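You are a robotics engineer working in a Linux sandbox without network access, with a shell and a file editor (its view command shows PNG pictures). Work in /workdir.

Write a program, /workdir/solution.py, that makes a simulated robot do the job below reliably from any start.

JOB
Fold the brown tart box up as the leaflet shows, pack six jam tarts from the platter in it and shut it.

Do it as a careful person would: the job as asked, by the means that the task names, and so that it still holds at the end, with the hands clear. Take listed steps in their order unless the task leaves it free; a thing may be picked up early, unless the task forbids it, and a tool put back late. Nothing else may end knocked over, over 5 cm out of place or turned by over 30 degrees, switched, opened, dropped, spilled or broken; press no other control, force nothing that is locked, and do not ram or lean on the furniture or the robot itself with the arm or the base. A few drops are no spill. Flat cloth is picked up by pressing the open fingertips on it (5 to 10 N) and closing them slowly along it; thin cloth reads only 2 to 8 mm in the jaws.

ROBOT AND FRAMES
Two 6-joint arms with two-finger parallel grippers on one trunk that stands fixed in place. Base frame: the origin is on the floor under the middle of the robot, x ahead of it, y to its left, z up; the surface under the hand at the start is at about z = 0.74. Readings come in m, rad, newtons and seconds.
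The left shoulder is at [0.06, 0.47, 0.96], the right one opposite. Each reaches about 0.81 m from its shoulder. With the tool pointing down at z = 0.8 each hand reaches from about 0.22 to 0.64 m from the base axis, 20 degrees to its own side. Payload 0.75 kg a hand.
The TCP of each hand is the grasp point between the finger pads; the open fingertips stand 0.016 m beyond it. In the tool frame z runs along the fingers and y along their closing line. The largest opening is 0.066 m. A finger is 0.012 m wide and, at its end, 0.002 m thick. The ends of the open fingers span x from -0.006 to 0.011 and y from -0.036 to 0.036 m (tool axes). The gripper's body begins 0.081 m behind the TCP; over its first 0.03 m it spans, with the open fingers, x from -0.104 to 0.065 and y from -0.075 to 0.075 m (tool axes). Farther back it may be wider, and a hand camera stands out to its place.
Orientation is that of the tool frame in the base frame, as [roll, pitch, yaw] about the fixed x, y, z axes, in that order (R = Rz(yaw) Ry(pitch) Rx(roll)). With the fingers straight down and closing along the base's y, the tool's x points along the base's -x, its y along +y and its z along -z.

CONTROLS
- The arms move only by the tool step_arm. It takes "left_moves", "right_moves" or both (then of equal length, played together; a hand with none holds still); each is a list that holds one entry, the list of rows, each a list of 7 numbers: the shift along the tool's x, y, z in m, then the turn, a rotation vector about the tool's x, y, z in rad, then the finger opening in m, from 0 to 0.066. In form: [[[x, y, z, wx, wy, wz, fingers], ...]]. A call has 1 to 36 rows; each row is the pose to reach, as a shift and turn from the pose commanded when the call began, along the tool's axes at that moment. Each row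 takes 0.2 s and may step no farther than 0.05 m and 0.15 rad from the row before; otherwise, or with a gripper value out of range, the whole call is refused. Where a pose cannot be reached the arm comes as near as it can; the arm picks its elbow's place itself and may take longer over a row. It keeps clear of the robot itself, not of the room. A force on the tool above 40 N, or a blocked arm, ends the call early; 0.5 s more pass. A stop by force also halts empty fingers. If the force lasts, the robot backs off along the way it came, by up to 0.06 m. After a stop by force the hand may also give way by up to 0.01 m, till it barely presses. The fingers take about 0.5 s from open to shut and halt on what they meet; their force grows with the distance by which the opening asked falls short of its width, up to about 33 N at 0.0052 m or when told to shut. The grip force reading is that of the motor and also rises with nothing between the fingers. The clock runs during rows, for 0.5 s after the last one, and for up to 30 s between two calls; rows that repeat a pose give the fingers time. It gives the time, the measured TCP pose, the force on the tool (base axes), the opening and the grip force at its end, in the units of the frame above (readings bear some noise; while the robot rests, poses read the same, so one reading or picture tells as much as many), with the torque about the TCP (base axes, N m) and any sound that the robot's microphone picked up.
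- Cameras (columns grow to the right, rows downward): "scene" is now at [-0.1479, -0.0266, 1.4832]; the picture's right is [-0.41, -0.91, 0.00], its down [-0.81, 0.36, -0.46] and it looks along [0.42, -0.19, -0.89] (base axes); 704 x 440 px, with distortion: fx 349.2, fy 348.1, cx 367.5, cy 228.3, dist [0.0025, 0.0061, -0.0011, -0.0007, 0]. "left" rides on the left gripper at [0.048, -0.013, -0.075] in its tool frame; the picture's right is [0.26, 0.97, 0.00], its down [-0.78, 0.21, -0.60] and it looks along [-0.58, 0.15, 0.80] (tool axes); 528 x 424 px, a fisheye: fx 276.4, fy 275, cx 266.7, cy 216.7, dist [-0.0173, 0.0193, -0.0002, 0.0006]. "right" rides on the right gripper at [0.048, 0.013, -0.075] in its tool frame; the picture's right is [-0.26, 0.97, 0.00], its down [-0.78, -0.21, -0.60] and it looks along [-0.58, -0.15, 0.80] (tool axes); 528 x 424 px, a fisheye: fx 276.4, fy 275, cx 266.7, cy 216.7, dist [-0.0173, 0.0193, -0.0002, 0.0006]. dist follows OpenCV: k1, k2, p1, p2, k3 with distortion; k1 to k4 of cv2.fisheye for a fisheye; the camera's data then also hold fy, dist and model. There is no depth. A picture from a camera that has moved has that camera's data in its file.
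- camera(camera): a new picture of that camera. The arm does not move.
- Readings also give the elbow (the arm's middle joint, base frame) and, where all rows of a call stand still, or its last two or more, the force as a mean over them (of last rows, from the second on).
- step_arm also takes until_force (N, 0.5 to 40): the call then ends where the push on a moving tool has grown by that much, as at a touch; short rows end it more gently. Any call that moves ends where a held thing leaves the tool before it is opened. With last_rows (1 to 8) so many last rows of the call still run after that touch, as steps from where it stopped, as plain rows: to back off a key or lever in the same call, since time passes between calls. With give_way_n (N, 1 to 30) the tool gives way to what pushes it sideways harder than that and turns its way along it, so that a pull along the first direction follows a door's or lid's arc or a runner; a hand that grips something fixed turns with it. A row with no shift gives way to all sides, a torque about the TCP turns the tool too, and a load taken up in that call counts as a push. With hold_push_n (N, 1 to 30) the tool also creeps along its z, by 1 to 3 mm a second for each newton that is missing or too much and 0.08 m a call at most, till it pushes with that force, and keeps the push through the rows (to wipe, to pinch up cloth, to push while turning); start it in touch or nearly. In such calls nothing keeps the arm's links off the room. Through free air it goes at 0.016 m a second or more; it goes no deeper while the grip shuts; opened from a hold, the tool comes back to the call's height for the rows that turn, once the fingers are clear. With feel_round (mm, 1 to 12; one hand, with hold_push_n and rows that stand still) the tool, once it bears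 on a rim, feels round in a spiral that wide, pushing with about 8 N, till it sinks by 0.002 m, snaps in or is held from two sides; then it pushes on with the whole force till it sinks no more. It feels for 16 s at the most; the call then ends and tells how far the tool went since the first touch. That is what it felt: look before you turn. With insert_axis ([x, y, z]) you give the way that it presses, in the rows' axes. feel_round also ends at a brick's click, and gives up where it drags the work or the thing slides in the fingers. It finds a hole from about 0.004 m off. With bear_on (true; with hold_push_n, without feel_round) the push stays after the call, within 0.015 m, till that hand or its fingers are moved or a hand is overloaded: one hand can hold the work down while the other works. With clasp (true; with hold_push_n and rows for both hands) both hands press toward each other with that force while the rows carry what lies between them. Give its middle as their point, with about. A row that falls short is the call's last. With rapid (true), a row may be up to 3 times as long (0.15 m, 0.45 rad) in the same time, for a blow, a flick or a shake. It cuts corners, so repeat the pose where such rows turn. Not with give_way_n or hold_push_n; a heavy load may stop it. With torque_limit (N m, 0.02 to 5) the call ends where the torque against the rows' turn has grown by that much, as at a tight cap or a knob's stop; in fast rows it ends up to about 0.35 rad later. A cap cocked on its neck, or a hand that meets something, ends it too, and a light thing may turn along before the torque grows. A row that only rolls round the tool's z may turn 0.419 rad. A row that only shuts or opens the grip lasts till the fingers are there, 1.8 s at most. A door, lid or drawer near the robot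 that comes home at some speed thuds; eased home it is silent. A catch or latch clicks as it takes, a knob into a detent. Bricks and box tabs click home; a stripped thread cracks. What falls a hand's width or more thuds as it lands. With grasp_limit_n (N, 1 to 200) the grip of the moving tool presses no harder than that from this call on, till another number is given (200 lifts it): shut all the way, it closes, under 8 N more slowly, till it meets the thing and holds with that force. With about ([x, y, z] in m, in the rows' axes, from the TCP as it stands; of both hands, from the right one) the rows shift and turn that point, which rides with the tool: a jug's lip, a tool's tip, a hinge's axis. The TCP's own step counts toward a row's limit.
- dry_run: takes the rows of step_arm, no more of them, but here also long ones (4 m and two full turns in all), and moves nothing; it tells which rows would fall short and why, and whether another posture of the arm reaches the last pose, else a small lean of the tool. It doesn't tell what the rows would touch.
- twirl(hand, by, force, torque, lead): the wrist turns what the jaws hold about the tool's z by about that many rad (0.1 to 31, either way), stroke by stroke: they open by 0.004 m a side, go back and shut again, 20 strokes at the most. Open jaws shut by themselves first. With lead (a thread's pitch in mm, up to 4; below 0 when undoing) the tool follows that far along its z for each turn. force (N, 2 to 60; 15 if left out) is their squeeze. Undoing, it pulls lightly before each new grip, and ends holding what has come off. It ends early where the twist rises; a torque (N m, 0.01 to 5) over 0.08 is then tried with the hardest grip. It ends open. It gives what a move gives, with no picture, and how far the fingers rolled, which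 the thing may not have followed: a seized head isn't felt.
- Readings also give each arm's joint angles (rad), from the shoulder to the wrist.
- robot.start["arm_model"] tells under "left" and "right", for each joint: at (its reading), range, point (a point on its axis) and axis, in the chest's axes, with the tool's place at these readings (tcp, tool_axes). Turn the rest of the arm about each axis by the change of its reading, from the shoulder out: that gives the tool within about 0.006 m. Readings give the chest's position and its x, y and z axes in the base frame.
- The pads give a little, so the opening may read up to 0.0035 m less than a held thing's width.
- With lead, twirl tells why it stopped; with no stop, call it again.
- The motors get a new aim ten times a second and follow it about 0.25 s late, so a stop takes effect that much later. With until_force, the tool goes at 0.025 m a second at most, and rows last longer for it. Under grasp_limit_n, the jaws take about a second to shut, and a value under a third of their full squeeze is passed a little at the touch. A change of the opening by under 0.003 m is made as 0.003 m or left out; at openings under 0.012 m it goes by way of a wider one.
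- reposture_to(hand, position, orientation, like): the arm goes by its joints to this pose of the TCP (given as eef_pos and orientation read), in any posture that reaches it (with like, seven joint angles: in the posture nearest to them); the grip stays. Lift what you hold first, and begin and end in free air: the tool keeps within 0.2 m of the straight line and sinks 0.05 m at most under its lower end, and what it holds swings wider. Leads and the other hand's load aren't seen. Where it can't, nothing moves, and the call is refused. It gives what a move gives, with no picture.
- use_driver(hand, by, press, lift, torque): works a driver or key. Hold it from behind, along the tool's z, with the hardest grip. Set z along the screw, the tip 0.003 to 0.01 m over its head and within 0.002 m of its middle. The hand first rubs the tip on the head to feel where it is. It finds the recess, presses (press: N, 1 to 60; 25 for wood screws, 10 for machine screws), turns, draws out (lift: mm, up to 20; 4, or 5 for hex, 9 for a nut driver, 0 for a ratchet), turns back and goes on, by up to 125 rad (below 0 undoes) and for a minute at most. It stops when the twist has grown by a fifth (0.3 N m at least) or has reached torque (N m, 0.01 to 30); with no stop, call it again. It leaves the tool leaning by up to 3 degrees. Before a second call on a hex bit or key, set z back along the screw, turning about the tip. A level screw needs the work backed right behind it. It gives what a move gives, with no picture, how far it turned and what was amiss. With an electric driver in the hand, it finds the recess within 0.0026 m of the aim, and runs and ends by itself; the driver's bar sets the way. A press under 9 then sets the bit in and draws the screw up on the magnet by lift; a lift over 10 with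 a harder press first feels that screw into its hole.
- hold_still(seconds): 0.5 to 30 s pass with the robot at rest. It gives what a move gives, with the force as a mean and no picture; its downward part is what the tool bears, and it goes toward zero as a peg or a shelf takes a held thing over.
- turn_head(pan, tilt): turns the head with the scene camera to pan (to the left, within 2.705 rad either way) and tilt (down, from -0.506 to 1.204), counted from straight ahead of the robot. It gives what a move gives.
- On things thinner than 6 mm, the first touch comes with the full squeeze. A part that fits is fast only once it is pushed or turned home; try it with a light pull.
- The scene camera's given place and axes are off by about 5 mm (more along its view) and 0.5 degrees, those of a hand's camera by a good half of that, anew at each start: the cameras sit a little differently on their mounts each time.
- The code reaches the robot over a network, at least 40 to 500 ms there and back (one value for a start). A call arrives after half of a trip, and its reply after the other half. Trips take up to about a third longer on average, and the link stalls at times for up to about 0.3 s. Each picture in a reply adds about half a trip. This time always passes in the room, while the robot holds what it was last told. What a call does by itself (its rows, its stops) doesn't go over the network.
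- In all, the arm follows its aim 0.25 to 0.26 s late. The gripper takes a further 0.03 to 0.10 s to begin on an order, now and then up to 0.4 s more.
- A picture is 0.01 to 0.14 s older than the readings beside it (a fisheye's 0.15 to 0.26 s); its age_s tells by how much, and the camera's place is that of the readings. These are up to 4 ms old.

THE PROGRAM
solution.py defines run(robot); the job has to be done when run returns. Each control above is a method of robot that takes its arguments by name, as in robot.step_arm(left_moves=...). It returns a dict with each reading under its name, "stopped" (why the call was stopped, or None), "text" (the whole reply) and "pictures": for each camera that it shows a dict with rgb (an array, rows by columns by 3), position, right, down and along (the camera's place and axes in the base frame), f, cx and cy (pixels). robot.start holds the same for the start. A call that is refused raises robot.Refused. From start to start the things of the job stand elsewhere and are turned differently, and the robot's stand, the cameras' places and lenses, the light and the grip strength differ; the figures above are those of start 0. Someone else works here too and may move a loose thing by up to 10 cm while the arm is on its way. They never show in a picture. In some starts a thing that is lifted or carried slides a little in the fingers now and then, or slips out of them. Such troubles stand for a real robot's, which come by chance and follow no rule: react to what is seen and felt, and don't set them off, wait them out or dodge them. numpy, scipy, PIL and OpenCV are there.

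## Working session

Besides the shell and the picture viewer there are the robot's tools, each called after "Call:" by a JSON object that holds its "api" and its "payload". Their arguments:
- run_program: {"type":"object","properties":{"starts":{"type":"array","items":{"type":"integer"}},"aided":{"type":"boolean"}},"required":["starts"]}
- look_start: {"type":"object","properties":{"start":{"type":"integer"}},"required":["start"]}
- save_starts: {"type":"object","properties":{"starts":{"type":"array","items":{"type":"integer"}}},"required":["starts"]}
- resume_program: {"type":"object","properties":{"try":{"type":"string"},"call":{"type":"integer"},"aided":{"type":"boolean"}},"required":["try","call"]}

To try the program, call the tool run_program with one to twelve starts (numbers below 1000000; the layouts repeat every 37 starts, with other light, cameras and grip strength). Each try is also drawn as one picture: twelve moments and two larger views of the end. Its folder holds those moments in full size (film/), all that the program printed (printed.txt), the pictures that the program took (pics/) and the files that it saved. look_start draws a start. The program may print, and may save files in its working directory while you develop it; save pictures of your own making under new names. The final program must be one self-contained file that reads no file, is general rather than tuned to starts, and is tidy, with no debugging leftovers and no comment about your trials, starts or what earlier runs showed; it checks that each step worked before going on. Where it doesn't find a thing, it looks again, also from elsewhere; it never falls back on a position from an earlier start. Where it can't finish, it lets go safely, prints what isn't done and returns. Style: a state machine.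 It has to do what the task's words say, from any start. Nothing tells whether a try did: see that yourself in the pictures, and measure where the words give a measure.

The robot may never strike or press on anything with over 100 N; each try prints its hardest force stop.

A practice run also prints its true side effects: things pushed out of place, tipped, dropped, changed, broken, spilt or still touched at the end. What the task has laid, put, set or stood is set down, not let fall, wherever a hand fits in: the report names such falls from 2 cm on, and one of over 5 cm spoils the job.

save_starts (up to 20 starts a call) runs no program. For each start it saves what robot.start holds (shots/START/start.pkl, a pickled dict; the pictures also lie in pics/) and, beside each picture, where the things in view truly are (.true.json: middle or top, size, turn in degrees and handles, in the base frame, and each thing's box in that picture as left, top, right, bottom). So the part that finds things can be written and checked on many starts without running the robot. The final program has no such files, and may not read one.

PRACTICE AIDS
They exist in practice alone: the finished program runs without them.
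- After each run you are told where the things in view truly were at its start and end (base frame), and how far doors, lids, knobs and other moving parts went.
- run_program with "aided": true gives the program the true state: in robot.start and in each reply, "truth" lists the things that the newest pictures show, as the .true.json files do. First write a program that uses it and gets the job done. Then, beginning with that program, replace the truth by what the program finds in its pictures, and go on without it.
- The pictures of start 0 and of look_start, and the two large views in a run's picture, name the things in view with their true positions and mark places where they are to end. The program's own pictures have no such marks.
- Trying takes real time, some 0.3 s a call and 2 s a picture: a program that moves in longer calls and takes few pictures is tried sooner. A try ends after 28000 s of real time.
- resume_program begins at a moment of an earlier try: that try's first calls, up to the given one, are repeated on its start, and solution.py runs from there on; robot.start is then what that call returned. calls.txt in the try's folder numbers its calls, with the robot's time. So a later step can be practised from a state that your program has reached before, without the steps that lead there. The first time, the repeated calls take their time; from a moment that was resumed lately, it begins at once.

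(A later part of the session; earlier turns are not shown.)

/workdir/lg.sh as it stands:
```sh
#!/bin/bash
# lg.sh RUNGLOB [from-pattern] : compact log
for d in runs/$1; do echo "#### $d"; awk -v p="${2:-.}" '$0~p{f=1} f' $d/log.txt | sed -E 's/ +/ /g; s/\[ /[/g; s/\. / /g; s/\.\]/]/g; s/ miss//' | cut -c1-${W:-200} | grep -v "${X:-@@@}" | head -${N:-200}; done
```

```bash
cd /workdir; X="do r\|do l" N=150 W=190 ./lg.sh "155_start37" "== raise"
```

```text
#### runs/155_start37
 29 37.9 == raise_sides
 29 37.9 > pinch_up 1 1 ear
 32 43.1 fit sr [76 98] at [297 -302.9 -0 ] err [-8 -4.9 -1 ] 
 32 43.1 fit sr [76 98] at [297 -302.9 -0 ] err [-8 -4.9 -1 ] 
 32 43.1 fit sr [76 98] at [297 -302.9 -0 ] err [-8 -4.9 -1 ] 
 44 60.2 fit sr [79 87] at [298.3 -307.1 1 ] err [-7.7 -4.1 -1 ] ffe18/19
 44 60.2 fit sr [79 87] at [298.3 -307.1 1 ] err [-7.7 -4.1 -1 ] ffe18/19
 44 60.2 fit sr [79 87] at [298.3 -307.1 1 ] err [-7.7 -4.1 -1 ] ffe18/19
 44 60.2 == raise_sides
 44 60.2 > pinch_up 1 1 lever
 47 65.5 fit sr [76 100] at [297.8 -307.5 0.9] err [-8.2 -4.5 -1.1] ffe18/19
 47 65.5 fit sr [76 100] at [297.9 -307.5 0.9] err [-8.1 -4.5 -1.1] ffe18/19
 47 65.5 fit sr [76 100] at [297.8 -307.5 0.9] err [-8.2 -4.5 -1.1] ffe18/19
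 57 80.7 fit sr [77 100] at [298.6 -307.3 0.8] err [-7.4 -5.3 -1.2] ffe17/18
 57 80.7 fit sr [77 100] at [298.6 -307.3 0.8] err [-7.4 -5.3 -1.2] ffe17/18
 57 80.7 fit sr [77 100] at [298.6 -307.2 0.8] err [-7.4 -5.2 -1.2] ffe17/18
 57 80.7 == raise_sides
 57 80.7 > pinch_up 1 1 lever
 60 84.3 fit sr [76 100] at [298.2 -307.1 0.8] err [-7.8 -5.1 -1.2] ffe17/18
 60 84.3 fit sr [77 100] at [298.2 -307.1 0.8] err [-7.8 -5.1 -1.2] ffe17/18
 60 84.3 fit sr [76 100] at [298.2 -307.1 0.8] err [-7.8 -5.1 -1.2] ffe17/18
 68 96.9 fit sr [77 98] at [298.1 -307.2 0.9] err [-6.9 -5.2 -1.1] ffe18/18
 68 96.9 fit sr [77 98] at [298.1 -307.2 0.9] err [-6.9 -5.2 -1.1] ffe18/18
 68 96.9 fit sr [77 98] at [298.1 -307.2 0.9] err [-6.9 -5.2 -1.1] ffe18/18
 68 96.9 == raise_sides
 68 96.9 > pinch_up 1 1 lever
 71 100.7 fit sr [76 100] at [297.7 -307.3 0.9] err [-7.3 -5.3 -1.1] ffe18/18
 71 100.7 fit sr [76 100] at [297.7 -307.3 0.9] err [-7.3 -5.3 -1.1] ffe18/18
 71 100.7 fit sr [76 100] at [297.7 -307.3 0.9] err [-7.3 -5.3 -1.1] ffe18/18
 83 118.0 fit sr [77 100] at [297.5 -307.5 0.9] err [-7.5 -4.5 -1.1] ffe17/17
 83 118.0 fit sr [76 100] at [297.5 -307.5 0.9] err [-7.5 -4.5 -1.1] ffe17/17
 83 118.0 fit sr [76 100] at [297.5 -307.5 0.9] err [-7.5 -4.5 -1.1] ffe17/17
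 83 118.0 == raise_sides
 83 118.0 > pinch_up 1 1 lever
 86 121.6 fit sr [77 98] at [297 -307.3 0.9] err [-8 -4.3 -1.1] ffe17/17
 86 121.6 fit sr [77 98] at [297 -307.3 0.9] err [-8 -4.3 -1.1] ffe17/17
 86 121.6 fit sr [77 98] at [297 -307.3 0.9] err [-8 -4.3 -1.1] ffe17/17
 95 135.8 fit sr [76 98] at [295.7 -308 1.2] err [-7.3 -5 -0.8] fs2/3 ffe16/18
 95 135.8 fit sr [76 98] at [295.7 -308 1.2] err [-7.3 -5 -0.8] fs2/3 ffe16/18
 95 135.8 fit sr [76 98] at [295.7 -308 1.2] err [-7.3 -5 -0.8] fs2/3 ffe16/18
 95 135.8 == raise_sides
 95 135.8 > pinch_up 1 1 lever
 98 139.4 fit sr [75 100] at [295.3 -308 1.2] err [-7.7 -5 -0.8] fs2/3 ffe16/18
 98 139.4 fit sr [75 100] at [295.3 -308 1.2] err [-7.7 -5 -0.8] fs2/3 ffe16/18
 98 139.4 fit sr [75 100] at [295.3 -308 1.2] err [-7.7 -5 -0.8] fs2/3 ffe16/18
 107 153.1 fit sr [75 100] at [292.9 -308.7 1.3] err [-7.1 -4.7 -0.7] fs4/5 ffe17/18
 107 153.1 fit sr [75 100] at [292.6 -308.4 1.5] err [-7.4 -4.4 -0.5] fs4/5 ffe17/18
 107 153.1 fit sr [75 100] at [292.9 -308.7 1.3] err [-7.1 -4.7 -0.7] fs4/5 ffe17/18
 107 153.1 fit sr [75 100] at [292.6 -308.4 1.5] err [-7.4 -4.4 -0.5] fs4/5 ffe17/18
 107 153.1 fit sr [75 100] at [292.9 -308.7 1.3] err [-7.1 -4.7 -0.7] fs4/5 ffe17/18
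 107 153.1 fit sr [75 100] at [292.9 -308.7 1.3] err [-7.1 -4.7 -0.7] fs4/5 ffe17/18
 107 153.1 == raise_sides
 107 153.1 > pinch_up 1 1 lever
 110 159.6 fit sr [76 100] at [292.7 -308.6 1.4] err [-7.3 -4.6 -0.6] fs5/5 ffe17/18
 110 159.6 fit sr [76 100] at [292.7 -308.6 1.4] err [-7.3 -4.6 -0.6] fs5/5 ffe17/18
 110 159.6 fit sr [76 100] at [292.7 -308.6 1.4] err [-7.3 -4.6 -0.6] fs5/5 ffe17/18
 122 177.0 fit sr [74 100] at [289.9 -309.4 1.9] err [-7.1 -4.4 -1.1] fs13/14 ffe12/13
 122 177.0 fit sr [74 100] at [289.5 -308.8 2 ] err [-7.5 -3.8 -1 ] fs13/14 ffe12/13
 122 177.0 fit sr [74 100] at [289.9 -309.4 1.9] err [-7.1 -4.4 -1.1] fs13/14 ffe12/13
 122 177.0 fit sr [74 100] at [289.5 -308.8 2 ] err [-7.5 -3.8 -1 ] fs13/14 ffe12/13
 122 177.0 fit sr [74 100] at [289.9 -309.4 1.9] err [-7.1 -4.4 -1.1] fs13/14 ffe12/13
 122 177.0 fit sr [74 100] at [289.9 -309.4 1.9] err [-7.1 -4.4 -1.1] fs13/14 ffe12/13
 122 177.0 == raise_sides
 122 177.0 > pinch_up 1 1 wall
 125 183.2 fit sr [77 98] at [289.5 -310.1 2 ] err [-7.5 -5.1 -1 ] fs13/14 ffe13/13
 125 183.2 fit sr [77 98] at [289.5 -310.1 1.9] err [-7.5 -5.1 -1.1] fs13/14 ffe13/13
 125 183.2 fit sr [77 98] at [289.5 -310 2 ] err [-7.5 -5 -1 ] fs13/14 ffe13/13
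 137 200.5 fit sr [74 98] at [280.7 -311.3 2.6] err [-7.3 -5.3 -0.4] fs22/22 ffe13/13
 137 200.5 fit sr [74 100] at [280.7 -311.4 2.6] err [-7.3 -5.4 -0.4] fs22/22 ffe13/13
 137 200.5 fit sr [74 100] at [280.7 -311.3 2.6] err [-7.3 -5.3 -0.4] fs22/22 ffe13/13
 137 200.5 fit sr [74 100] at [280.7 -311.4 2.6] err [-7.3 -5.4 -0.4] fs22/22 ffe13/13
 137 200.5 fit sr [74 98] at [280.7 -311.3 2.6] err [-7.3 -5.3 -0.4] fs22/22 ffe13/13
 137 200.5 fit sr [74 100] at [280.7 -311.3 2.5] err [-7.3 -5.3 -0.5] fs22/22 ffe13/13
 137 200.5 == raise_sides
 137 200.5 > pinch_up 1 1 wall
 140 208.4 fit sr [74 98] at [279.9 -311.5 2.6] err [-8.1 -5.5 -0.4] fs22/22 ffe13/13
 140 208.4 fit sr [74 98] at [280.2 -311.9 2.5] err [-7.8 -5.9 -0.5] fs23/22 ffe13/13
 140 208.4 fit sr [74 98] at [279.9 -311.5 2.6] err [-8.1 -5.5 -0.4] fs23/22 ffe13/13
 140 208.4 fit sr [74 98] at [280.2 -311.8 2.5] err [-7.8 -5.8 -0.5] fs22/22 ffe13/13
 140 208.4 fit sr [74 98] at [279.9 -311.5 2.6] err [-8.1 -5.5 -0.4] fs23/22 ffe13/13
 140 208.4 fit sr [74 98] at [279.9 -311.5 2.6] err [-8.1 -5.5 -0.4] fs22/22 ffe13/13
 152 228.2 fit sr [71 100] at [272 -313.1 3 ] err [-7 -4.1 -1 ] fs33/32 ffe11/14
 152 228.2 fit sr [70 98] at [271.7 -313.2 3.1] err [-7.3 -4.2 -0.9] fs33/32 ffe13/14
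 152 228.2 fit sr [71 100] at [272 -313.1 3 ] err [-7 -4.1 -1 ] fs33/32 ffe11/14
 152 228.2 fit sr [70 98] at [271.7 -313.2 3.1] err [-7.3 -4.2 -0.9] fs33/32 ffe13/14
 152 228.2 fit sr [71 100] at [272 -313.1 3 ] err [-7 -4.1 -1 ] fs33/32 ffe11/14
 152 228.2 fit sr [71 100] at [272 -313.1 3 ] err [-7 -4.1 -1 ] fs33/32 ffe11/14
 152 228.2 == raise_sides
 152 228.2 > crease_side 1 1
 155 236.0 fit sr [72 98] at [271.6 -313.3 3 ] err [-7.4 -4.3 -1 ] fs32/32 ffe12/14
 155 236.0 fit sr [72 98] at [271.6 -313.2 3.1] err [-7.4 -4.2 -0.9] fs32/32 ffe12/14
 155 236.0 fit sr [72 98] at [271.6 -313.3 3 ] err [-7.4 -4.3 -1 ] fs32/32 ffe12/14
 155 236.0 fit sr [72 98] at [271.6 -313.2 3.1] err [-7.4 -4.2 -0.9] fs32/32 ffe12/14
 155 236.0 fit sr [72 98] at [271.6 -313.3 3 ] err [-7.4 -4.3 -1 ] fs32/32 ffe12/14
 155 236.0 fit sr [72 98] at [271.6 -313.3 3 ] err [-7.4 -4.3 -1 ] fs32/32 ffe12/14
 167 257.7 fit sr [71 96] at [270.4 -313.9 2.5] err [-7.6 -4.9 -0.5] fs70/70 ffe7/6
 167 257.7 fit sr [71 96] at [270.4 -313.7 2.6] err [-7.6 -4.7 -0.4] fs70/70 ffe7/6
 167 257.7 fit sr [71 98] at [270.4 -313.9 2.5] err [-7.6 -4.9 -0.5] fs70/70 ffe7/6 ns5/0 nfe-4/1
 167 257.7 fit sr [71 98] at [270.3 -313.7 2.6] err [-7.7 -4.7 -0.4] fs70/70 ffe7/6 ns4/0 nfe-4/1
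 167 257.7 fit sr [71 93] at [270.3 -313.8 2.5] err [-7.7 -4.8 -0.5] fs70/70 ffe7/6 ns-6/0*
 167 257.7 fit sr [71 96] at [270.4 -313.8 2.5] err [-7.6 -4.8 -0.5] fs70/70 ffe7/6
 167 257.7 == raise_sides
 167 257.7 > push_aside leaflet
 198 326.4 fit s [75] at [270.6 -313.9 2.4] err [-7.4 -4.9 -0.6] fs70/70 ffe7/6
 198 326.4 fit s [75] at [270.6 -314 2.4] err [-7.4 -5 -0.6] fs70/70 ffe7/6
 198 326.4 fit s [75] at [270.6 -314 2.4] err [-7.4 -5 -0.6] fs70/70 ffe7/6
 198 326.4 > move_box [395 -285 -14.7]
 201 333.5 fit sr [73 95] at [270.4 -313.6 2.4] err [-7.6 -4.6 -0.6] fs70/70 ffe7/6
 201 333.5 fit sr [73 95] at [270.5 -313.7 2.4] err [-7.5 -4.7 -0.6] fs70/70 ffe7/6
 201 333.5 fit sr [73 95] at [270.5 -313.6 2.4] err [-7.5 -4.6 -0.6] fs70/70 ffe7/6 ns-3/0
 201 333.5 fit sr [73 95] at [270.5 -313.7 2.4] err [-7.5 -4.7 -0.6] fs70/70 ffe7/6 ns-3/0
 201 333.5 fit sr [73 95] at [270.5 -313.7 2.4] err [-7.5 -4.7 -0.6] fs70/70 ffe7/6 ns-3/0
 201 333.5 fit sr [73 95] at [270.4 -313.6 2.4] err [-7.6 -4.6 -0.6] fs70/70 ffe7/6
 211 349.8 fit sr [99 97] at [392.8 -286.5 -0.8] err [-6.2 -6.5 -0.8] fs70/70 ffe7/6
 211 349.8 > pinch_up -1 1 ear
 214 354.1 fit sr [99 90] at [392.3 -286.4 -0.9] err [-6.7 -6.4 -0.9] fs70/70 ffe7/6
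 223 368.3 fit sr [99 99] at [393.8 -286.8 0.2] err [-7.2 -5.8 -0.8] fs70/70 ffe7/6 nfe18/19
 223 368.3 == raise_sides
 223 368.3 > pinch_up -1 1 lever
 226 372.9 fit sr [99 100] at [393.6 -287.5 0.2] err [-7.4 -6.5 -0.8] fs70/70 ffe7/6 nfe18/19
 235 386.0 fit sr [99 91] at [394.6 -286.7 0.4] err [-6.4 -6.7 -0.6] fs70/70 ffe7/6 nfe18/19
 235 386.0 == raise_sides
 235 386.0 > pinch_up -1 1 lever
 238 388.6 fit sr [99 100] at [394.4 -286.9 0.3] err [-6.6 -6.9 -0.7] fs69/70 ffe7/6 nfe18/19
 250 405.3 fit sr [99 93] at [394.7 -286.6 0.4] err [-7.3 -6.6 -0.6] fs69/70 ffe7/6 nfe18/18
 250 405.3 == raise_sides
 250 405.3 > pinch_up -1 1 lever
 253 407.9 fit sr [99 100] at [395 -286.8 0.4] err [-7 -6.8 -0.6] fs69/70 ffe7/6 nfe18/18
 265 424.5 fit sr [99 100] at [397.5 -286.8 0 ] err [-7.5 -6.8 -1 ] fs69/70 ffe7/6 ns6/6 nfe17/18
 265 424.5 == raise_sides
 265 424.5 > pinch_up -1 1 lever
 268 427.1 fit sr [99 91] at [397.7 -286.9 -0 ] err [-7.3 -6.9 -1 ] fs69/70 ffe7/6 ns5/6 nfe17/18
 276 440.2 fit sr [100 98] at [400 -285.7 -0.3] err [-7 -5.7 -0.3] fs69/69 ffe7/6 ns22/24 nfe20/19
 276 440.2 == raise_sides
 276 440.2 > move_box [395 -285 -14.7]
 279 445.1 fit sr [100 96] at [400.2 -286.1 -0.2] err [-6.8 -6.1 -0.2] fs69/69 ffe7/6 ns22 nfe20
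 289 456.7 fit sr [100 98] at [395.5 -285.6 -0.4] err [-6.5 -6.6 -0.4] fs69/70 ffe7/6 ns22 nfe20
 289 456.7 > pinch_up -1 1 wall
 292 459.9 fit sr [100 97] at [395.5 -286.2 -0.4] err [-6.5 -7.2 -0.4] fs69/70 ffe7/6 ns22/24 nfe20/19
 301 473.1 fit sr [100 98] at [396.8 -285.5 -0.5] err [-7.2 -6.5 -0.5] fs69/70 ffe7/6 ns35/36 nfe19/19
 301 473.1 == raise_sides
 301 473.1 stopped by harness
```

```bash
cd /workdir; N=110 W=190 ./lg.sh "155_start59" "== raise" | tail -75
```

```text
 86 116.7 do r slide_box 1715 [-0.6 -0.2 -0 ] w 60.5/60 sq 2 F [6 -1 9]
 87 118.9 do r lift_off 1390 [1.1 3.2 0.7] w 59.7/60 sq 0 F [-0 0 -2]
 89 118.9 fit sr [100 78] at [403.4 -211.9 8.4] err [9.4 3.1 0.4] ns25/31* nbe20/20
 89 118.9 fit sr [100 78] at [403.3 -211.9 8.3] err [9.3 3.1 0.3] ns25/31* nbe20/20
 89 118.9 fit sr [98 77] at [403.3 -211.9 8.3] err [9.3 3.1 0.3] fbe23/0* ns25/31* nbe20/20
 89 118.9 > pinch_up -1 -1 wall
 92 122.3 fit sr [100 86] at [404.1 -211.9 8.2] err [10.1 3.1 0.2] ns25/31* nbe20/20
 93 124.3 do r pinch_up 1863 [-0.4 -0.6 -0.7] w 56.6/57 sq 0 F [1 -1 2]
 97 130.1 do r pinch_up 1865 [1.3 -0.4 -0.4] w 46.0/44 sq 6 F [0 -2 15]
 98 132.4 do r pinch_up 1868 [-0.6 0.3 -0.5] w 39.0/35 sq 6 F [-4 -1 17]
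 99 134.5 do r pinch_up 1871 [-4 0.1 0 ] w 33.5/27 sq 4 F [-6 -2 20]
 100 136.8 ! step_arm ['stopped in row 4 (right hand): the held thing left the tool; the commanded pose is now the measured one']
 100 136.8 do r pinch_up 1875 [-1.1 0.3 0.1] w 30.4/24 sq 2 F [-1 -0 0]
 101 138.8 do r pinch_up 1877 [-1.1 -0.3 0.6] w 45.2/46 sq 0 F [0 -0 -2]
 103 138.8 fit sr [99 91] at [411.5 -210.1 8.3] err [9.5 2.9 -0.7] ns37/41 nbe20/20
 103 138.8 == raise_sides
 103 138.8 > move_box [396.5 -210.1 145 ]
 106 141.6 fit sr [100 86] at [411.2 -210.5 8.4] err [9.2 2.5 -0.6] ns37/41 nbe21/20
 106 141.6 fit sr [100 86] at [411.2 -210.6 8.4] err [9.2 2.4 -0.6] ns37/41 nbe21/20
 107 144.3 do r slide_box 1713 [-1.1 -1.7 -2 ] w 60.1/60 sq 0 F [1 -1 1]
 112 150.0 do r slide_box 1715 [-1.4 -0.9 -0.2] w 60.8/60 sq 1 F [6 -1 10]
 113 152.3 do r lift_off 1390 [0.1 2.1 -0.5] w 60.1/60 sq 0 F [-0 0 -2]
 115 152.3 fit sr [100 85] at [399.6 -208.6 9.1] err [8.6 3.4 0.1] ns36/41 nbe21/20
 115 152.3 fit sr [99 84] at [399.6 -208.6 9.1] err [8.6 3.4 0.1] fbe24/0* ns36/41 nbe21/20
 115 152.3 > crease_side -1 -1
 118 155.4 fit sr [100 87] at [400.3 -208.6 8.9] err [9.3 3.4 -0.1] ns37/41 nbe20/20
 119 157.4 do r crease_side 1899 [-0.4 -1.7 -0.6] w 49.1/49 sq 0 F [1 -0 1]
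 121 161.1 do r clamp 1373 [0.8 0.3 -0.3] w 7.8/0 sq 4 F [-1 1 -2]
 122 162.5 do r clamp 1375 [1.2 0.4 -0.1] w 7.8/0 sq 4 F [-1 0 -2]
 123 164.9 do r let_go 1386 [0.9 0.6 0.7] w 25.7/26 sq 0 F [-1 0 -2]
 125 164.9 fit sr [100 94] at [420.9 -208.2 8.9] err [8.9 2.8 -0.1] ns40/41 nbe10/9
 125 164.9 == raise_sides
 125 164.9 > move_box [405.9 -208.2 155.5]
 128 167.8 fit sr [100 89] at [420.8 -208.3 8.9] err [8.8 2.7 -0.1] ns40/41 nbe9/9
 129 170.0 do r slide_box 1713 [-0.5 -1.3 -1 ] w 59.7/60 sq 0 F [1 0 2]
 134 175.7 do r slide_box 1715 [-1.5 1 -0 ] w 60.5/60 sq 2 F [6 -0 9]
 135 178.0 do r lift_off 1390 [-2.3 2.3 1.1] w 59.7/60 sq 0 F [0 0 -2]
 137 178.0 fit sr [99 87] at [406.6 -208 9.9] err [8.6 3 -0.1] ns39/41 nbe9/9
 137 178.0 fit sr [99 85] at [406.5 -208 9.9] err [8.5 3 -0.1] fbe23/0* ns39/41 nbe9/9
 137 178.0 > crease_side -1 -1
 140 181.1 fit sr [100 90] at [406.8 -208.2 9.8] err [8.8 2.8 -0.2] ns39/41 nbe9/9
 141 183.2 do r crease_side 1899 [-2.5 -1.6 -1.9] w 48.0/48 sq 0 F [-1 -0 1]
 146 189.9 do r clamp 1373 [0 0 0.5] w 6.6/0 sq 4 F [-1 1 -2]
 147 191.3 do r clamp 1375 [0.3 0.1 0.8] w 6.6/0 sq 4 F [-1 0 -2]
 148 193.8 do r let_go 1386 [0.1 -0.5 0.7] w 25.7/26 sq 0 F [-0 0 -2]
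 150 193.8 fit sr [100 92] at [428 -204.8 8.2] err [9 2.2 0.2] ns41/41 nbe9/9
 150 193.8 == raise_sides
 150 193.8 > move_box [398 -204.8 143.2]
 153 196.7 fit sr [100 89] at [428.3 -204.7 8.2] err [9.3 2.3 0.2] ns40/41 nbe9/9
 154 198.8 do r slide_box 1713 [-1.4 -0.5 -1 ] w 59.7/60 sq 0 F [-1 0 1]
 157 202.9 do r slide_box 1715 [-0.1 -1 -0.1] w 60.5/60 sq 2 F [6 -1 10]
 158 205.1 do r lift_off 1390 [-0.8 0.6 -0.2] w 59.7/60 sq 0 F [0 -0 -2]
 160 205.1 fit sr [99 86] at [403 -203.2 9.6] err [9 2.8 -0.4] ns40/41 nbe9/9
 160 205.1 fit sr [100 84] at [403 -203.2 9.6] err [9 2.8 -0.4] fbe32/0* ns40/41 nbe9/9
 160 205.1 > crease_side -1 -1
 163 208.2 fit sr [100 89] at [403 -203.1 9.5] err [9 2.9 -0.5] ns40/41 nbe9/9
 164 210.3 do r crease_side 1899 [-0 -1.9 -2 ] w 48.0/47 sq 0 F [1 0 2]
 166 213.9 do r clamp 1373 [0.2 1.4 0.8] w 7.0/0 sq 4 F [-1 1 -2]
 167 215.4 do r clamp 1375 [0.8 1.4 1.1] w 7.0/0 sq 4 F [-1 0 -2]
 168 217.8 do r let_go 1386 [0.2 -0.2 0.7] w 25.7/26 sq 0 F [-0 0 -2]
 170 217.8 fit sr [100 91] at [423 -201.5 9.4] err [9 2.5 -0.6] ns41/41 nbe7/6
 170 217.8 == raise_sides
 170 217.8 > move_box [393 -201.5 163.3]
 173 220.6 fit sr [100 88] at [423.1 -201.2 9.4] err [9.1 2.8 -0.6] ns40/41 nbe7/6
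 174 222.8 do r slide_box 1713 [-0.6 -0 -2 ] w 60.1/60 sq 0 F [1 0 1]
 179 228.9 do r slide_box 1715 [-2.1 -0.9 0 ] w 60.5/60 sq 2 F [7 -1 8]
 180 231.2 do r lift_off 1390 [-0.9 1.6 2.2] w 60.1/60 sq 0 F [0 -0 -2]
 182 231.2 fit sr [100 89] at [394.4 -201.1 10.9] err [8.4 2.9 -0.1] ns40/41 nbe7/6
 182 231.2 fit sr [100 89] at [394.4 -201.1 10.9] err [8.4 2.9 -0.1] ns40/41 nbe7/6
 182 231.2 > crease_side -1 -1
 185 234.5 fit sr [100 88] at [394.6 -201.5 10.8] err [8.6 2.5 -0.2] ns40/41 nbe7/6
 186 236.7 do r crease_side 1899 [-1 0.5 -0.1] w 48.0/47 sq 0 F [0 1 2]
 188 240.3 do r clamp 1373 [1 -0.5 0.2] w 7.0/0 sq 3 F [-1 1 -2]
 189 241.8 do r clamp 1375 [1.4 -0.4 0.4] w 7.0/0 sq 4 F [-1 0 -2]
 190 244.2 do r let_go 1386 [0.1 -0.6 -0.8] w 25.7/26 sq 0 F [-0 0 -2]
```

```bash
cd /workdir; ls; wc -l src/*.py; cat src/k_tray.py
```

```text
build.py
dev
lg.sh
mk.py
pics
runs
shots
solution.py
src
start0
t
   122 src/a_geometry.py
   131 src/b_box.py
   115 src/c_pictures.py
    89 src/d_things.py
   340 src/e_estimate.py
   222 src/f_motion.py
   114 src/g_room.py
   246 src/h_holds.py
   180 src/i_scene.py
   252 src/j_placing.py
   280 src/k_tray.py
   192 src/l_front.py
   195 src/m_lid.py
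   181 src/n_tarts.py
   301 src/o_machine.py
  2960 total
# ---------------------------------------------------------------- the side walls and their ears

def ear_name(s, end):
    return f"{SIDES[s]} {'front' if end > 0 else 'back'} ear"


def pinch_seam(s, end, kind):
    """Where a flat flap is pinched up: an ear, the side wall by that ear's edge, or by its own edge."""
    ear, inset = (56.1, 5.5) if end > 0 else (51.4, 8)
    return {"ear": (Seam(s * 114, end * EAR_Y, end * EY, ear), inset),
            "lever": (Seam(s * SIDE_X, end * 106, s * EX, 41.6), 12),
            "wall": (Seam(s * SIDE_X, end * 70, s * EX, 43.5), 12)}[kind]


def pinch_reach(s, end, kind):
    seam, inset = pinch_seam(s, end, kind)
    return Reach("right", [seam.hold(-inset, z, lean, min(66, seam.length + inset + 5))
                           for z, lean in ((70, 0), (3.5, -3), (3.5, 20), (3.5, 40))])


def pinch_up(scene, s, end, kind):
    """One fingertip pins the card inside a crease; the other pad takes the flap's edge and rolls it up."""
    (seam, inset), fold = pinch_seam(s, end, kind), ear_name(s, end) if kind == "ear" else SIDES[s] + " side"
    squeeze, most = (5 if kind == "ear" else 10), (40 if kind == "wall" else 38)

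    def pinned(lean, width, grip=None, push=PIN, z=3.5):
        return seam.hold(-inset, z, lean, min(66, width), grip=grip, push=push)

    work = Work(scene, pinch_reach(s, end, kind))
    work.approach(pinned(0, seam.length + inset + 5, push=0, z=70))
    angle = scene.angles[fold]
    span = inset + seam.length * cosd(angle) + 1.5 * sind(angle)
    lean = -1.8 / (span + 5) / DEG
    work.arrive(pinned(lean, span + 5, push=0, z=7))
    scene.expect({ear_name(s, end): (scene.angles[ear_name(s, end)], 5), fold: (angle + 13, 9)})
    work.do([pinned(lean, span + 5, push=0, z=4)] + [pinned(lean, span + 5)] * 3
            + [pinned(lean, span, span - 8)] * 6, squeeze, rest=0)
    held = work.width
    kept = work.do([pinned(a, held - max(a, 0) * 0.08, held - 11) for a in steps(lean, 24, 3.5)], squeeze, rest=0)
    held, lean = work.width, 24
    if kept:
        kept = work.do([pinned(a, held - (a - 24) * 0.15, held - 12) for a in steps(24, most, 4)], 5)
        held, lean = work.width, most
    if kept:
        inset = (seam.origin - work.fingertip(-1)) @ seam.out
        work.do([pinned(a, held, held - 9, 0.7 * PIN) for a in steps(most, most - 20, 6)], 5, rest=0)
        lean = most - 20
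    work.do([pinned(lean, held + 3, push=PIN / 2), pinned(lean, held + 6, push=0, z=6),
             pinned(lean, held + 12, push=0, z=15), pinned(lean, held + 12, push=0, z=65)], 5, rest=2)
    scene.look("right", 6 * MM)


def wall_seam(s, end):
    return Seam(s * SIDE_X, end * EAR_Y, s * EX, 43.5)


def crease_reach(s, end):
    seam = wall_seam(s, end)
    return Reach("right", [seam.hold(-3, 70, 0, 52), seam.hold(-3, 5, 0, 52), seam.on_flap(115, 20),
                           seam.on_flap(137, 15)])


def crease_side(scene, s, end, most=137):
    """Clamps a raised side wall across its ear's hinge and folds it far over, so that it stays up."""
    seam, fold = wall_seam(s, end), SIDES[s] + " side"
    work = Work(scene, crease_reach(s, end))
    work.approach(seam.hold(-3, 70, 0, 52))
    angle = scene.angles[fold]
    wide, radius = seam.length * cosd(angle) + 14, max(seam.length * (1 - sind(angle)), 14)
    work.arrive(seam.hold(-3, 5.5, 0, wide))
    scene.expect({fold: (angle + 10, 12), ear_name(s, end): (10, 8)})
    if work.clamp([seam.hold(-3 + 1.5 * t, 5.5 + (radius - 5.5) * t * t, 0, wide + (3 - wide) * t,
                             grip=max(0, wide - (3 + wide) * t)) for t in steps(0, 1, 1 / 8)]):
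        radius = work.fingertip()[2] - 8.5
        scene.expect({fold: (72, 6)})
        work.do([seam.on_flap(a, radius) for a in [*steps(90, most - 6, 5), most - 6, *steps(most - 6, most, 2)]])
        work.do([seam.on_flap(a, radius + 5) for a in steps(most, 82, 6.5)], rest=0)
    work.let_go(26, 60)
    scene.look("right", 8 * MM)


# The sweeping fingertip's way round a corner, inward of the side wall and beyond its end, and the hand's lean.
SWEEP = ((-24, 7, 4), (-17, 16, 4), (-9, 23, 4), (0, 27, 4), (9, 27, 4), (17, 23, 5), (24, 16, 5), (29, 8, 6),
         (32, 0, 7), (34, -7, 8), (35, -13, 9), (35, -18, 10), (34, -22, 11))
SWEEP_BACK = ((33, -10, 9), (31, 4, 7), (29, 18, 6), (27, 30, 5))


def corner_hold(s, end, inward, beyond, lean, z=3.5, push=PIN, out=0.0):
    """One fingertip pins the floor near a corner; the other stands as from a pair of compasses.

    Both keep farther `out` while the second is outside a side wall that stands low."""
    span = np.array([-s * (inward - 30 + out * np.interp(inward, (-20, 15), (0, 1))), end * (beyond + 30), 0.0])
    seam = Seam(s * (SIDE_X - 30 + out), end * (EAR_Y - 30), unit(span))
    return seam.hold(0, z, lean, min(66, np.linalg.norm(span)), push=push)


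def sweep_reach(s, end):
    return Reach("right", [corner_hold(s, end, *SWEEP[0], z=80)] + [corner_hold(s, end, *key) for key in SWEEP[::3]])


def sweep_ear(scene, s, end):
    """Sweeps an ear round its hinge into the box."""
    def hold(key, z=3.5, push=0):
        return corner_hold(s, end, *key, z, push, np.clip(43.5 * cosd(scene.angles[side]) - 16, 0, 12))

    work, side = Work(scene, sweep_reach(s, end)), SIDES[s] + " side"
    work.approach(hold(SWEEP[0], 80))
    work.arrive(hold(SWEEP[0], 8))
    scene.expect({ear_name(s, end): (62, 12), side: (scene.angles[side], 4)})
    work.do([hold(SWEEP[0], 4)] + [hold(key, push=PIN - 2) for key in SWEEP[:1] + SWEEP + SWEEP[-1:] * 3]
            + [hold(key, push=PIN / 2) for key in SWEEP_BACK], rest=0)
    work.do([hold(SWEEP_BACK[-1], z) for z in (6, 80)], rest=2)
    scene.look("right", 5 * MM)


def pin_reach(lean, bearing, y=125):
    """The left fingertips on the flat front wall, leaning toward their shoulder."""
    way = np.r_[heading(bearing), 0]
    pin = Hold((0, y, 3.5), -(cosd(lean) * EZ + sind(lean) * way), cross(way, EZ), 10, push=PIN)
    return Reach("left", [pin.drawn_back(80), pin])


PIN_FRONT = Choice(pin_reach, list(itertools.product((18, 26, 34, 42), (120, 100, 140))))


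def hold_box_down(scene, reach):
    """Has the left hand press on the box, and keep pressing while the right one works."""
    if scene.steady and scene.steady[1] == scene.rig.stops and scene.steady[0].arm.force[2] > 8:
        return
    scene.let_box_go()
    if clearance("left", [scene.rig.arms["left"].true_joints], OPEN, [TABLE], scene.other_arm("left"))[0] < 0.05 \
            or not reach.posture(scene.frame, scene.obstacles, scene.other_arm("left"), gap=0.03):
        scene.park("right")
    work, hold = Work(scene, reach), reach.holds[-1]
    work.approach(reach.holds[0])
    work.arrive(hold.moved(7 * EZ).but(push=0))
    work.do([hold.moved(2 * EZ).but(push=0), hold.but(push=hold.push / 2), hold, hold])
    scene.steady = (work, scene.rig.stops)
    if abs(work.fingertip()[2] - hold.middle[2]) > 6:
        raise Trouble("the left hand doesn't bear on the box")


def vee_hold(s, ear, extra=0):
    """The fingers astride a back corner, one on the side wall and one on the ear."""
    side, name = SIDES[s] + " side", ear_name(s, -1)
    poses = panel_poses((np.zeros(3), np.eye(3)), {side: 88, name: ear})
    a, b, apex = (poses[panel][1] / MM + poses[panel][0] @ (s * (SIDE_X + 26), y - EAR_Y, -1.5)
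                  for panel, y in ((side, 34), (name, -34), (side, 0)))
    up = poses[side][0] @ (s * EX)
    across = cross(up, unit(b - a))
    return Hold((a + b) / 2 + 10 * across * np.sign(across @ (apex - a)), -up, b - a,
                min(66, np.linalg.norm(b - a) + extra))


def vee_entry(s, side, ear):
    return vee_hold(s, ear, 6).moved((s * (43.5 * cosd(side) + 7), -8, 0))


def squeeze_reach(s):
    first = vee_entry(s, 71, 63)
    return Reach("right", [first.drawn_back(55), first] + [vee_hold(s, ear) for ear in (66, 120, 165)])


def squeeze_ear(scene, s, most):
    """Squeezes a back ear against its side wall, so that it stays square and the back wall can pass it."""
    side, name = SIDES[s] + " side", ear_name(s, -1)
    work = Work(scene, squeeze_reach(s))
    work.approach(vee_entry(s, scene.angles[side], scene.angles[name]).drawn_back(55))
    ear = scene.angles[name]
    first = vee_entry(s, scene.angles[side], ear)
    work.arrive(first)
    scene.expect({name: (87, 8), side: (scene.angles[side], 4)})
    work.do([first.moved(-s * 10 * EX)] + [vee_hold(s, a, -2) for a in steps(ear, 115, 5)]
            + [vee_hold(s, a, np.interp(a, (140, most), (-2, 0))) for a in steps(115, most, 5)], rest=2)
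    work.do([vee_hold(s, a) for a in steps(most, 85, 8)] + [first, first.drawn_back(55)], rest=2)
    scene.look("right", 3 * MM)


def side_reaches(s, end):
    return [pinch_reach(s, end, kind) for kind in ("ear", "lever", "wall")] + [crease_reach(s, end)]


EAR_REACHES = [PIN_FRONT] + [squeeze_reach(s) for s in SIDES] + [sweep_reach(s, end) for s in SIDES for end in (1, -1)]

# ---------------------------------------------------------------- breaking the long creases

def tipped_forward(s, lean, angle, side=76):
    """The fingers on a side wall of the tipped box.  It turns between them, so that they stay nearly upright."""
    hold = side_hold(s, side, -40, np.interp(angle, (0, 50), (lean, -30)), 27).swung((0, FRONT_Y, 1.5), -EX, angle)
    return hold.moved(10 * hold.axes[:, 2])


def front_crease_reach(s, lean):
    first = tipped_forward(s, lean, 0).opened(28)
    return Reach("right", [first.drawn_back(50), first] + [tipped_forward(s, lean, a) for a in (26, 52)])


FRONT_CREASE = Choice(front_crease_reach, ((-1, 5), (-1, -8), (1, -10), (1, -25)))
PIN_CREASE = Choice(pin_reach, [(lean, bearing, 118) for bearing in (112, 97) for lean in (28, 35, 42)])


def break_front_crease(scene, most=52):
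    """Tips the box up by a side wall while the front wall is held down, so that this then stands off the table."""
    hold_box_down(scene, PIN_CREASE.pick(scene)[1])
    (s, lean), reach = FRONT_CREASE.pick(scene)
    work, side = Work(scene, reach), SIDES[s] + " side"
    first = tipped_forward(s, lean, 0, min(76, scene.angles[side] + 8))
    work.approach(first.opened(28).drawn_back(50))
    work.arrive(first.opened(28))
    work.take_card(first)
    scene.expect({"front": (20, 9), "top": (2, 3), side: (scene.angles[side], 3),
                  **{ear_name(k, 1): (scene.angles[ear_name(k, 1)], 4) for k in SIDES}})
    work.carry([tipped_forward(s, lean, a) for a in [*steps(0, most, 4), most, *steps(most, 24, 5)]], 14)
    scene.let_box_go()
    work.carry([tipped_forward(s, lean, a) for a in steps(24, 0, 4)] + [first], 14)
    work.let_go(28, 50)
    scene.park("left")
    scene.look("right", 6 * MM)


def curl_holds(front, most=118, out=20):
    """From astride the raised front flap: clamping its inner wall and folding that over on the table."""
    seam, slant = Seam(-30, FRONT_Y, EY), front + out
    crease, down, up = seam.point(0, 1.5) + 49.8 * seam.toward(front), seam.point(49.8, 1.5), seam.point(46, 14)
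    wide, radius = 37.3 * cosd(slant) + 5 * sind(slant) + 9, 39.3 - 37.3 * sind(slant)
    along, closing = -seam.toward(90 - out), seam.toward(-out)
    start = crease + 4 * seam.toward(front) + 3.5 * seam.toward(front + 90)
    end = crease - radius * along - 1.5 * closing
    clamp = [Hold(start + (end - start) * t * t, along, closing, wide + (3 - wide) * t, -1,
                  grip=max(0, wide - (3 + wide) * t)) for t in np.linspace(0, 1, 8)]
    fold = ([seam.on_flap(90 - out + (10 + out) * t, radius, crease + (down - crease) * t, push=12 * t)
             for t in steps(0, 1, 1 / 6)]
            + [seam.on_flap(a, radius, down, push=12) for a in [100, 100, *steps(100, most, 5), most, most]])
    back = [seam.on_flap(most + (105 - most) * t, radius, down + (up - down) * t * t) for t in steps(0, 1, 1 / 6)]
    return clamp, fold, back


def curl_reach():
    clamp, fold, _ = curl_holds(24)
    return Reach("right", [clamp[0].drawn_back(50), clamp[0], fold[3], fold[-1]])


def curl_inner_wall(scene):
    work = Work(scene, curl_reach())
    work.approach(curl_holds(scene.angles["front"])[0][0].drawn_back(50))
    clamp, fold, back = curl_holds(scene.angles["front"])
    work.arrive(clamp[0])
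    scene.expect({"front": (15, 5), "top": (1, 2), "inner": (50, 14)})
    if work.clamp(clamp[1:]):
        work.do(fold + back, rest=0)
    work.let_go(22, 65)
    scene.look("right", 8 * MM)


def tipped_back(ear, angle, side=80):
    hold = on_panel("near front ear", {"near side": side, "near front ear": ear}, (-SIDE_X - 18, EAR_Y + 30, 0),
                    (cosd(12), -sind(12), 0), push=np.interp(angle, (68, 82), (0, 16)))
    return hold.swung((0, BACK_Y, 1.5), EX, angle).moved(np.interp(angle, (0, 15, 65, 80), (0, 2, 2, 0)) * EZ)


def back_crease_reach():
    first = tipped_back(63, 0, 71).opened(24)
    return Reach("right", [first.drawn_back(70), first, tipped_back(63, 46), tipped_back(63, 92)])


def break_back_crease(scene, most=92):
    """Tips the tray up over its back crease by a front ear, so that the lid stands off the table."""
    def first():
        return tipped_back(scene.angles["near front ear"], 0, scene.angles["near side"])

    work = Work(scene, back_crease_reach())
    work.approach(first().opened(24).drawn_back(70))
    ear = scene.angles["near front ear"]
    work.do([first().opened(24)], rest=0)
    work.take_card(first())
    scene.expect({"back": (24, 9), "lid": (-1, 4), "near front ear": (ear, 4),
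                  "near side": (scene.angles["near side"], 4)})
    work.carry([tipped_back(ear, a) for a in [*steps(0, most, 5), most, most, *steps(most, 0, 6)]])
    work.let_go()
    scene.look("right", 8 * MM)
```

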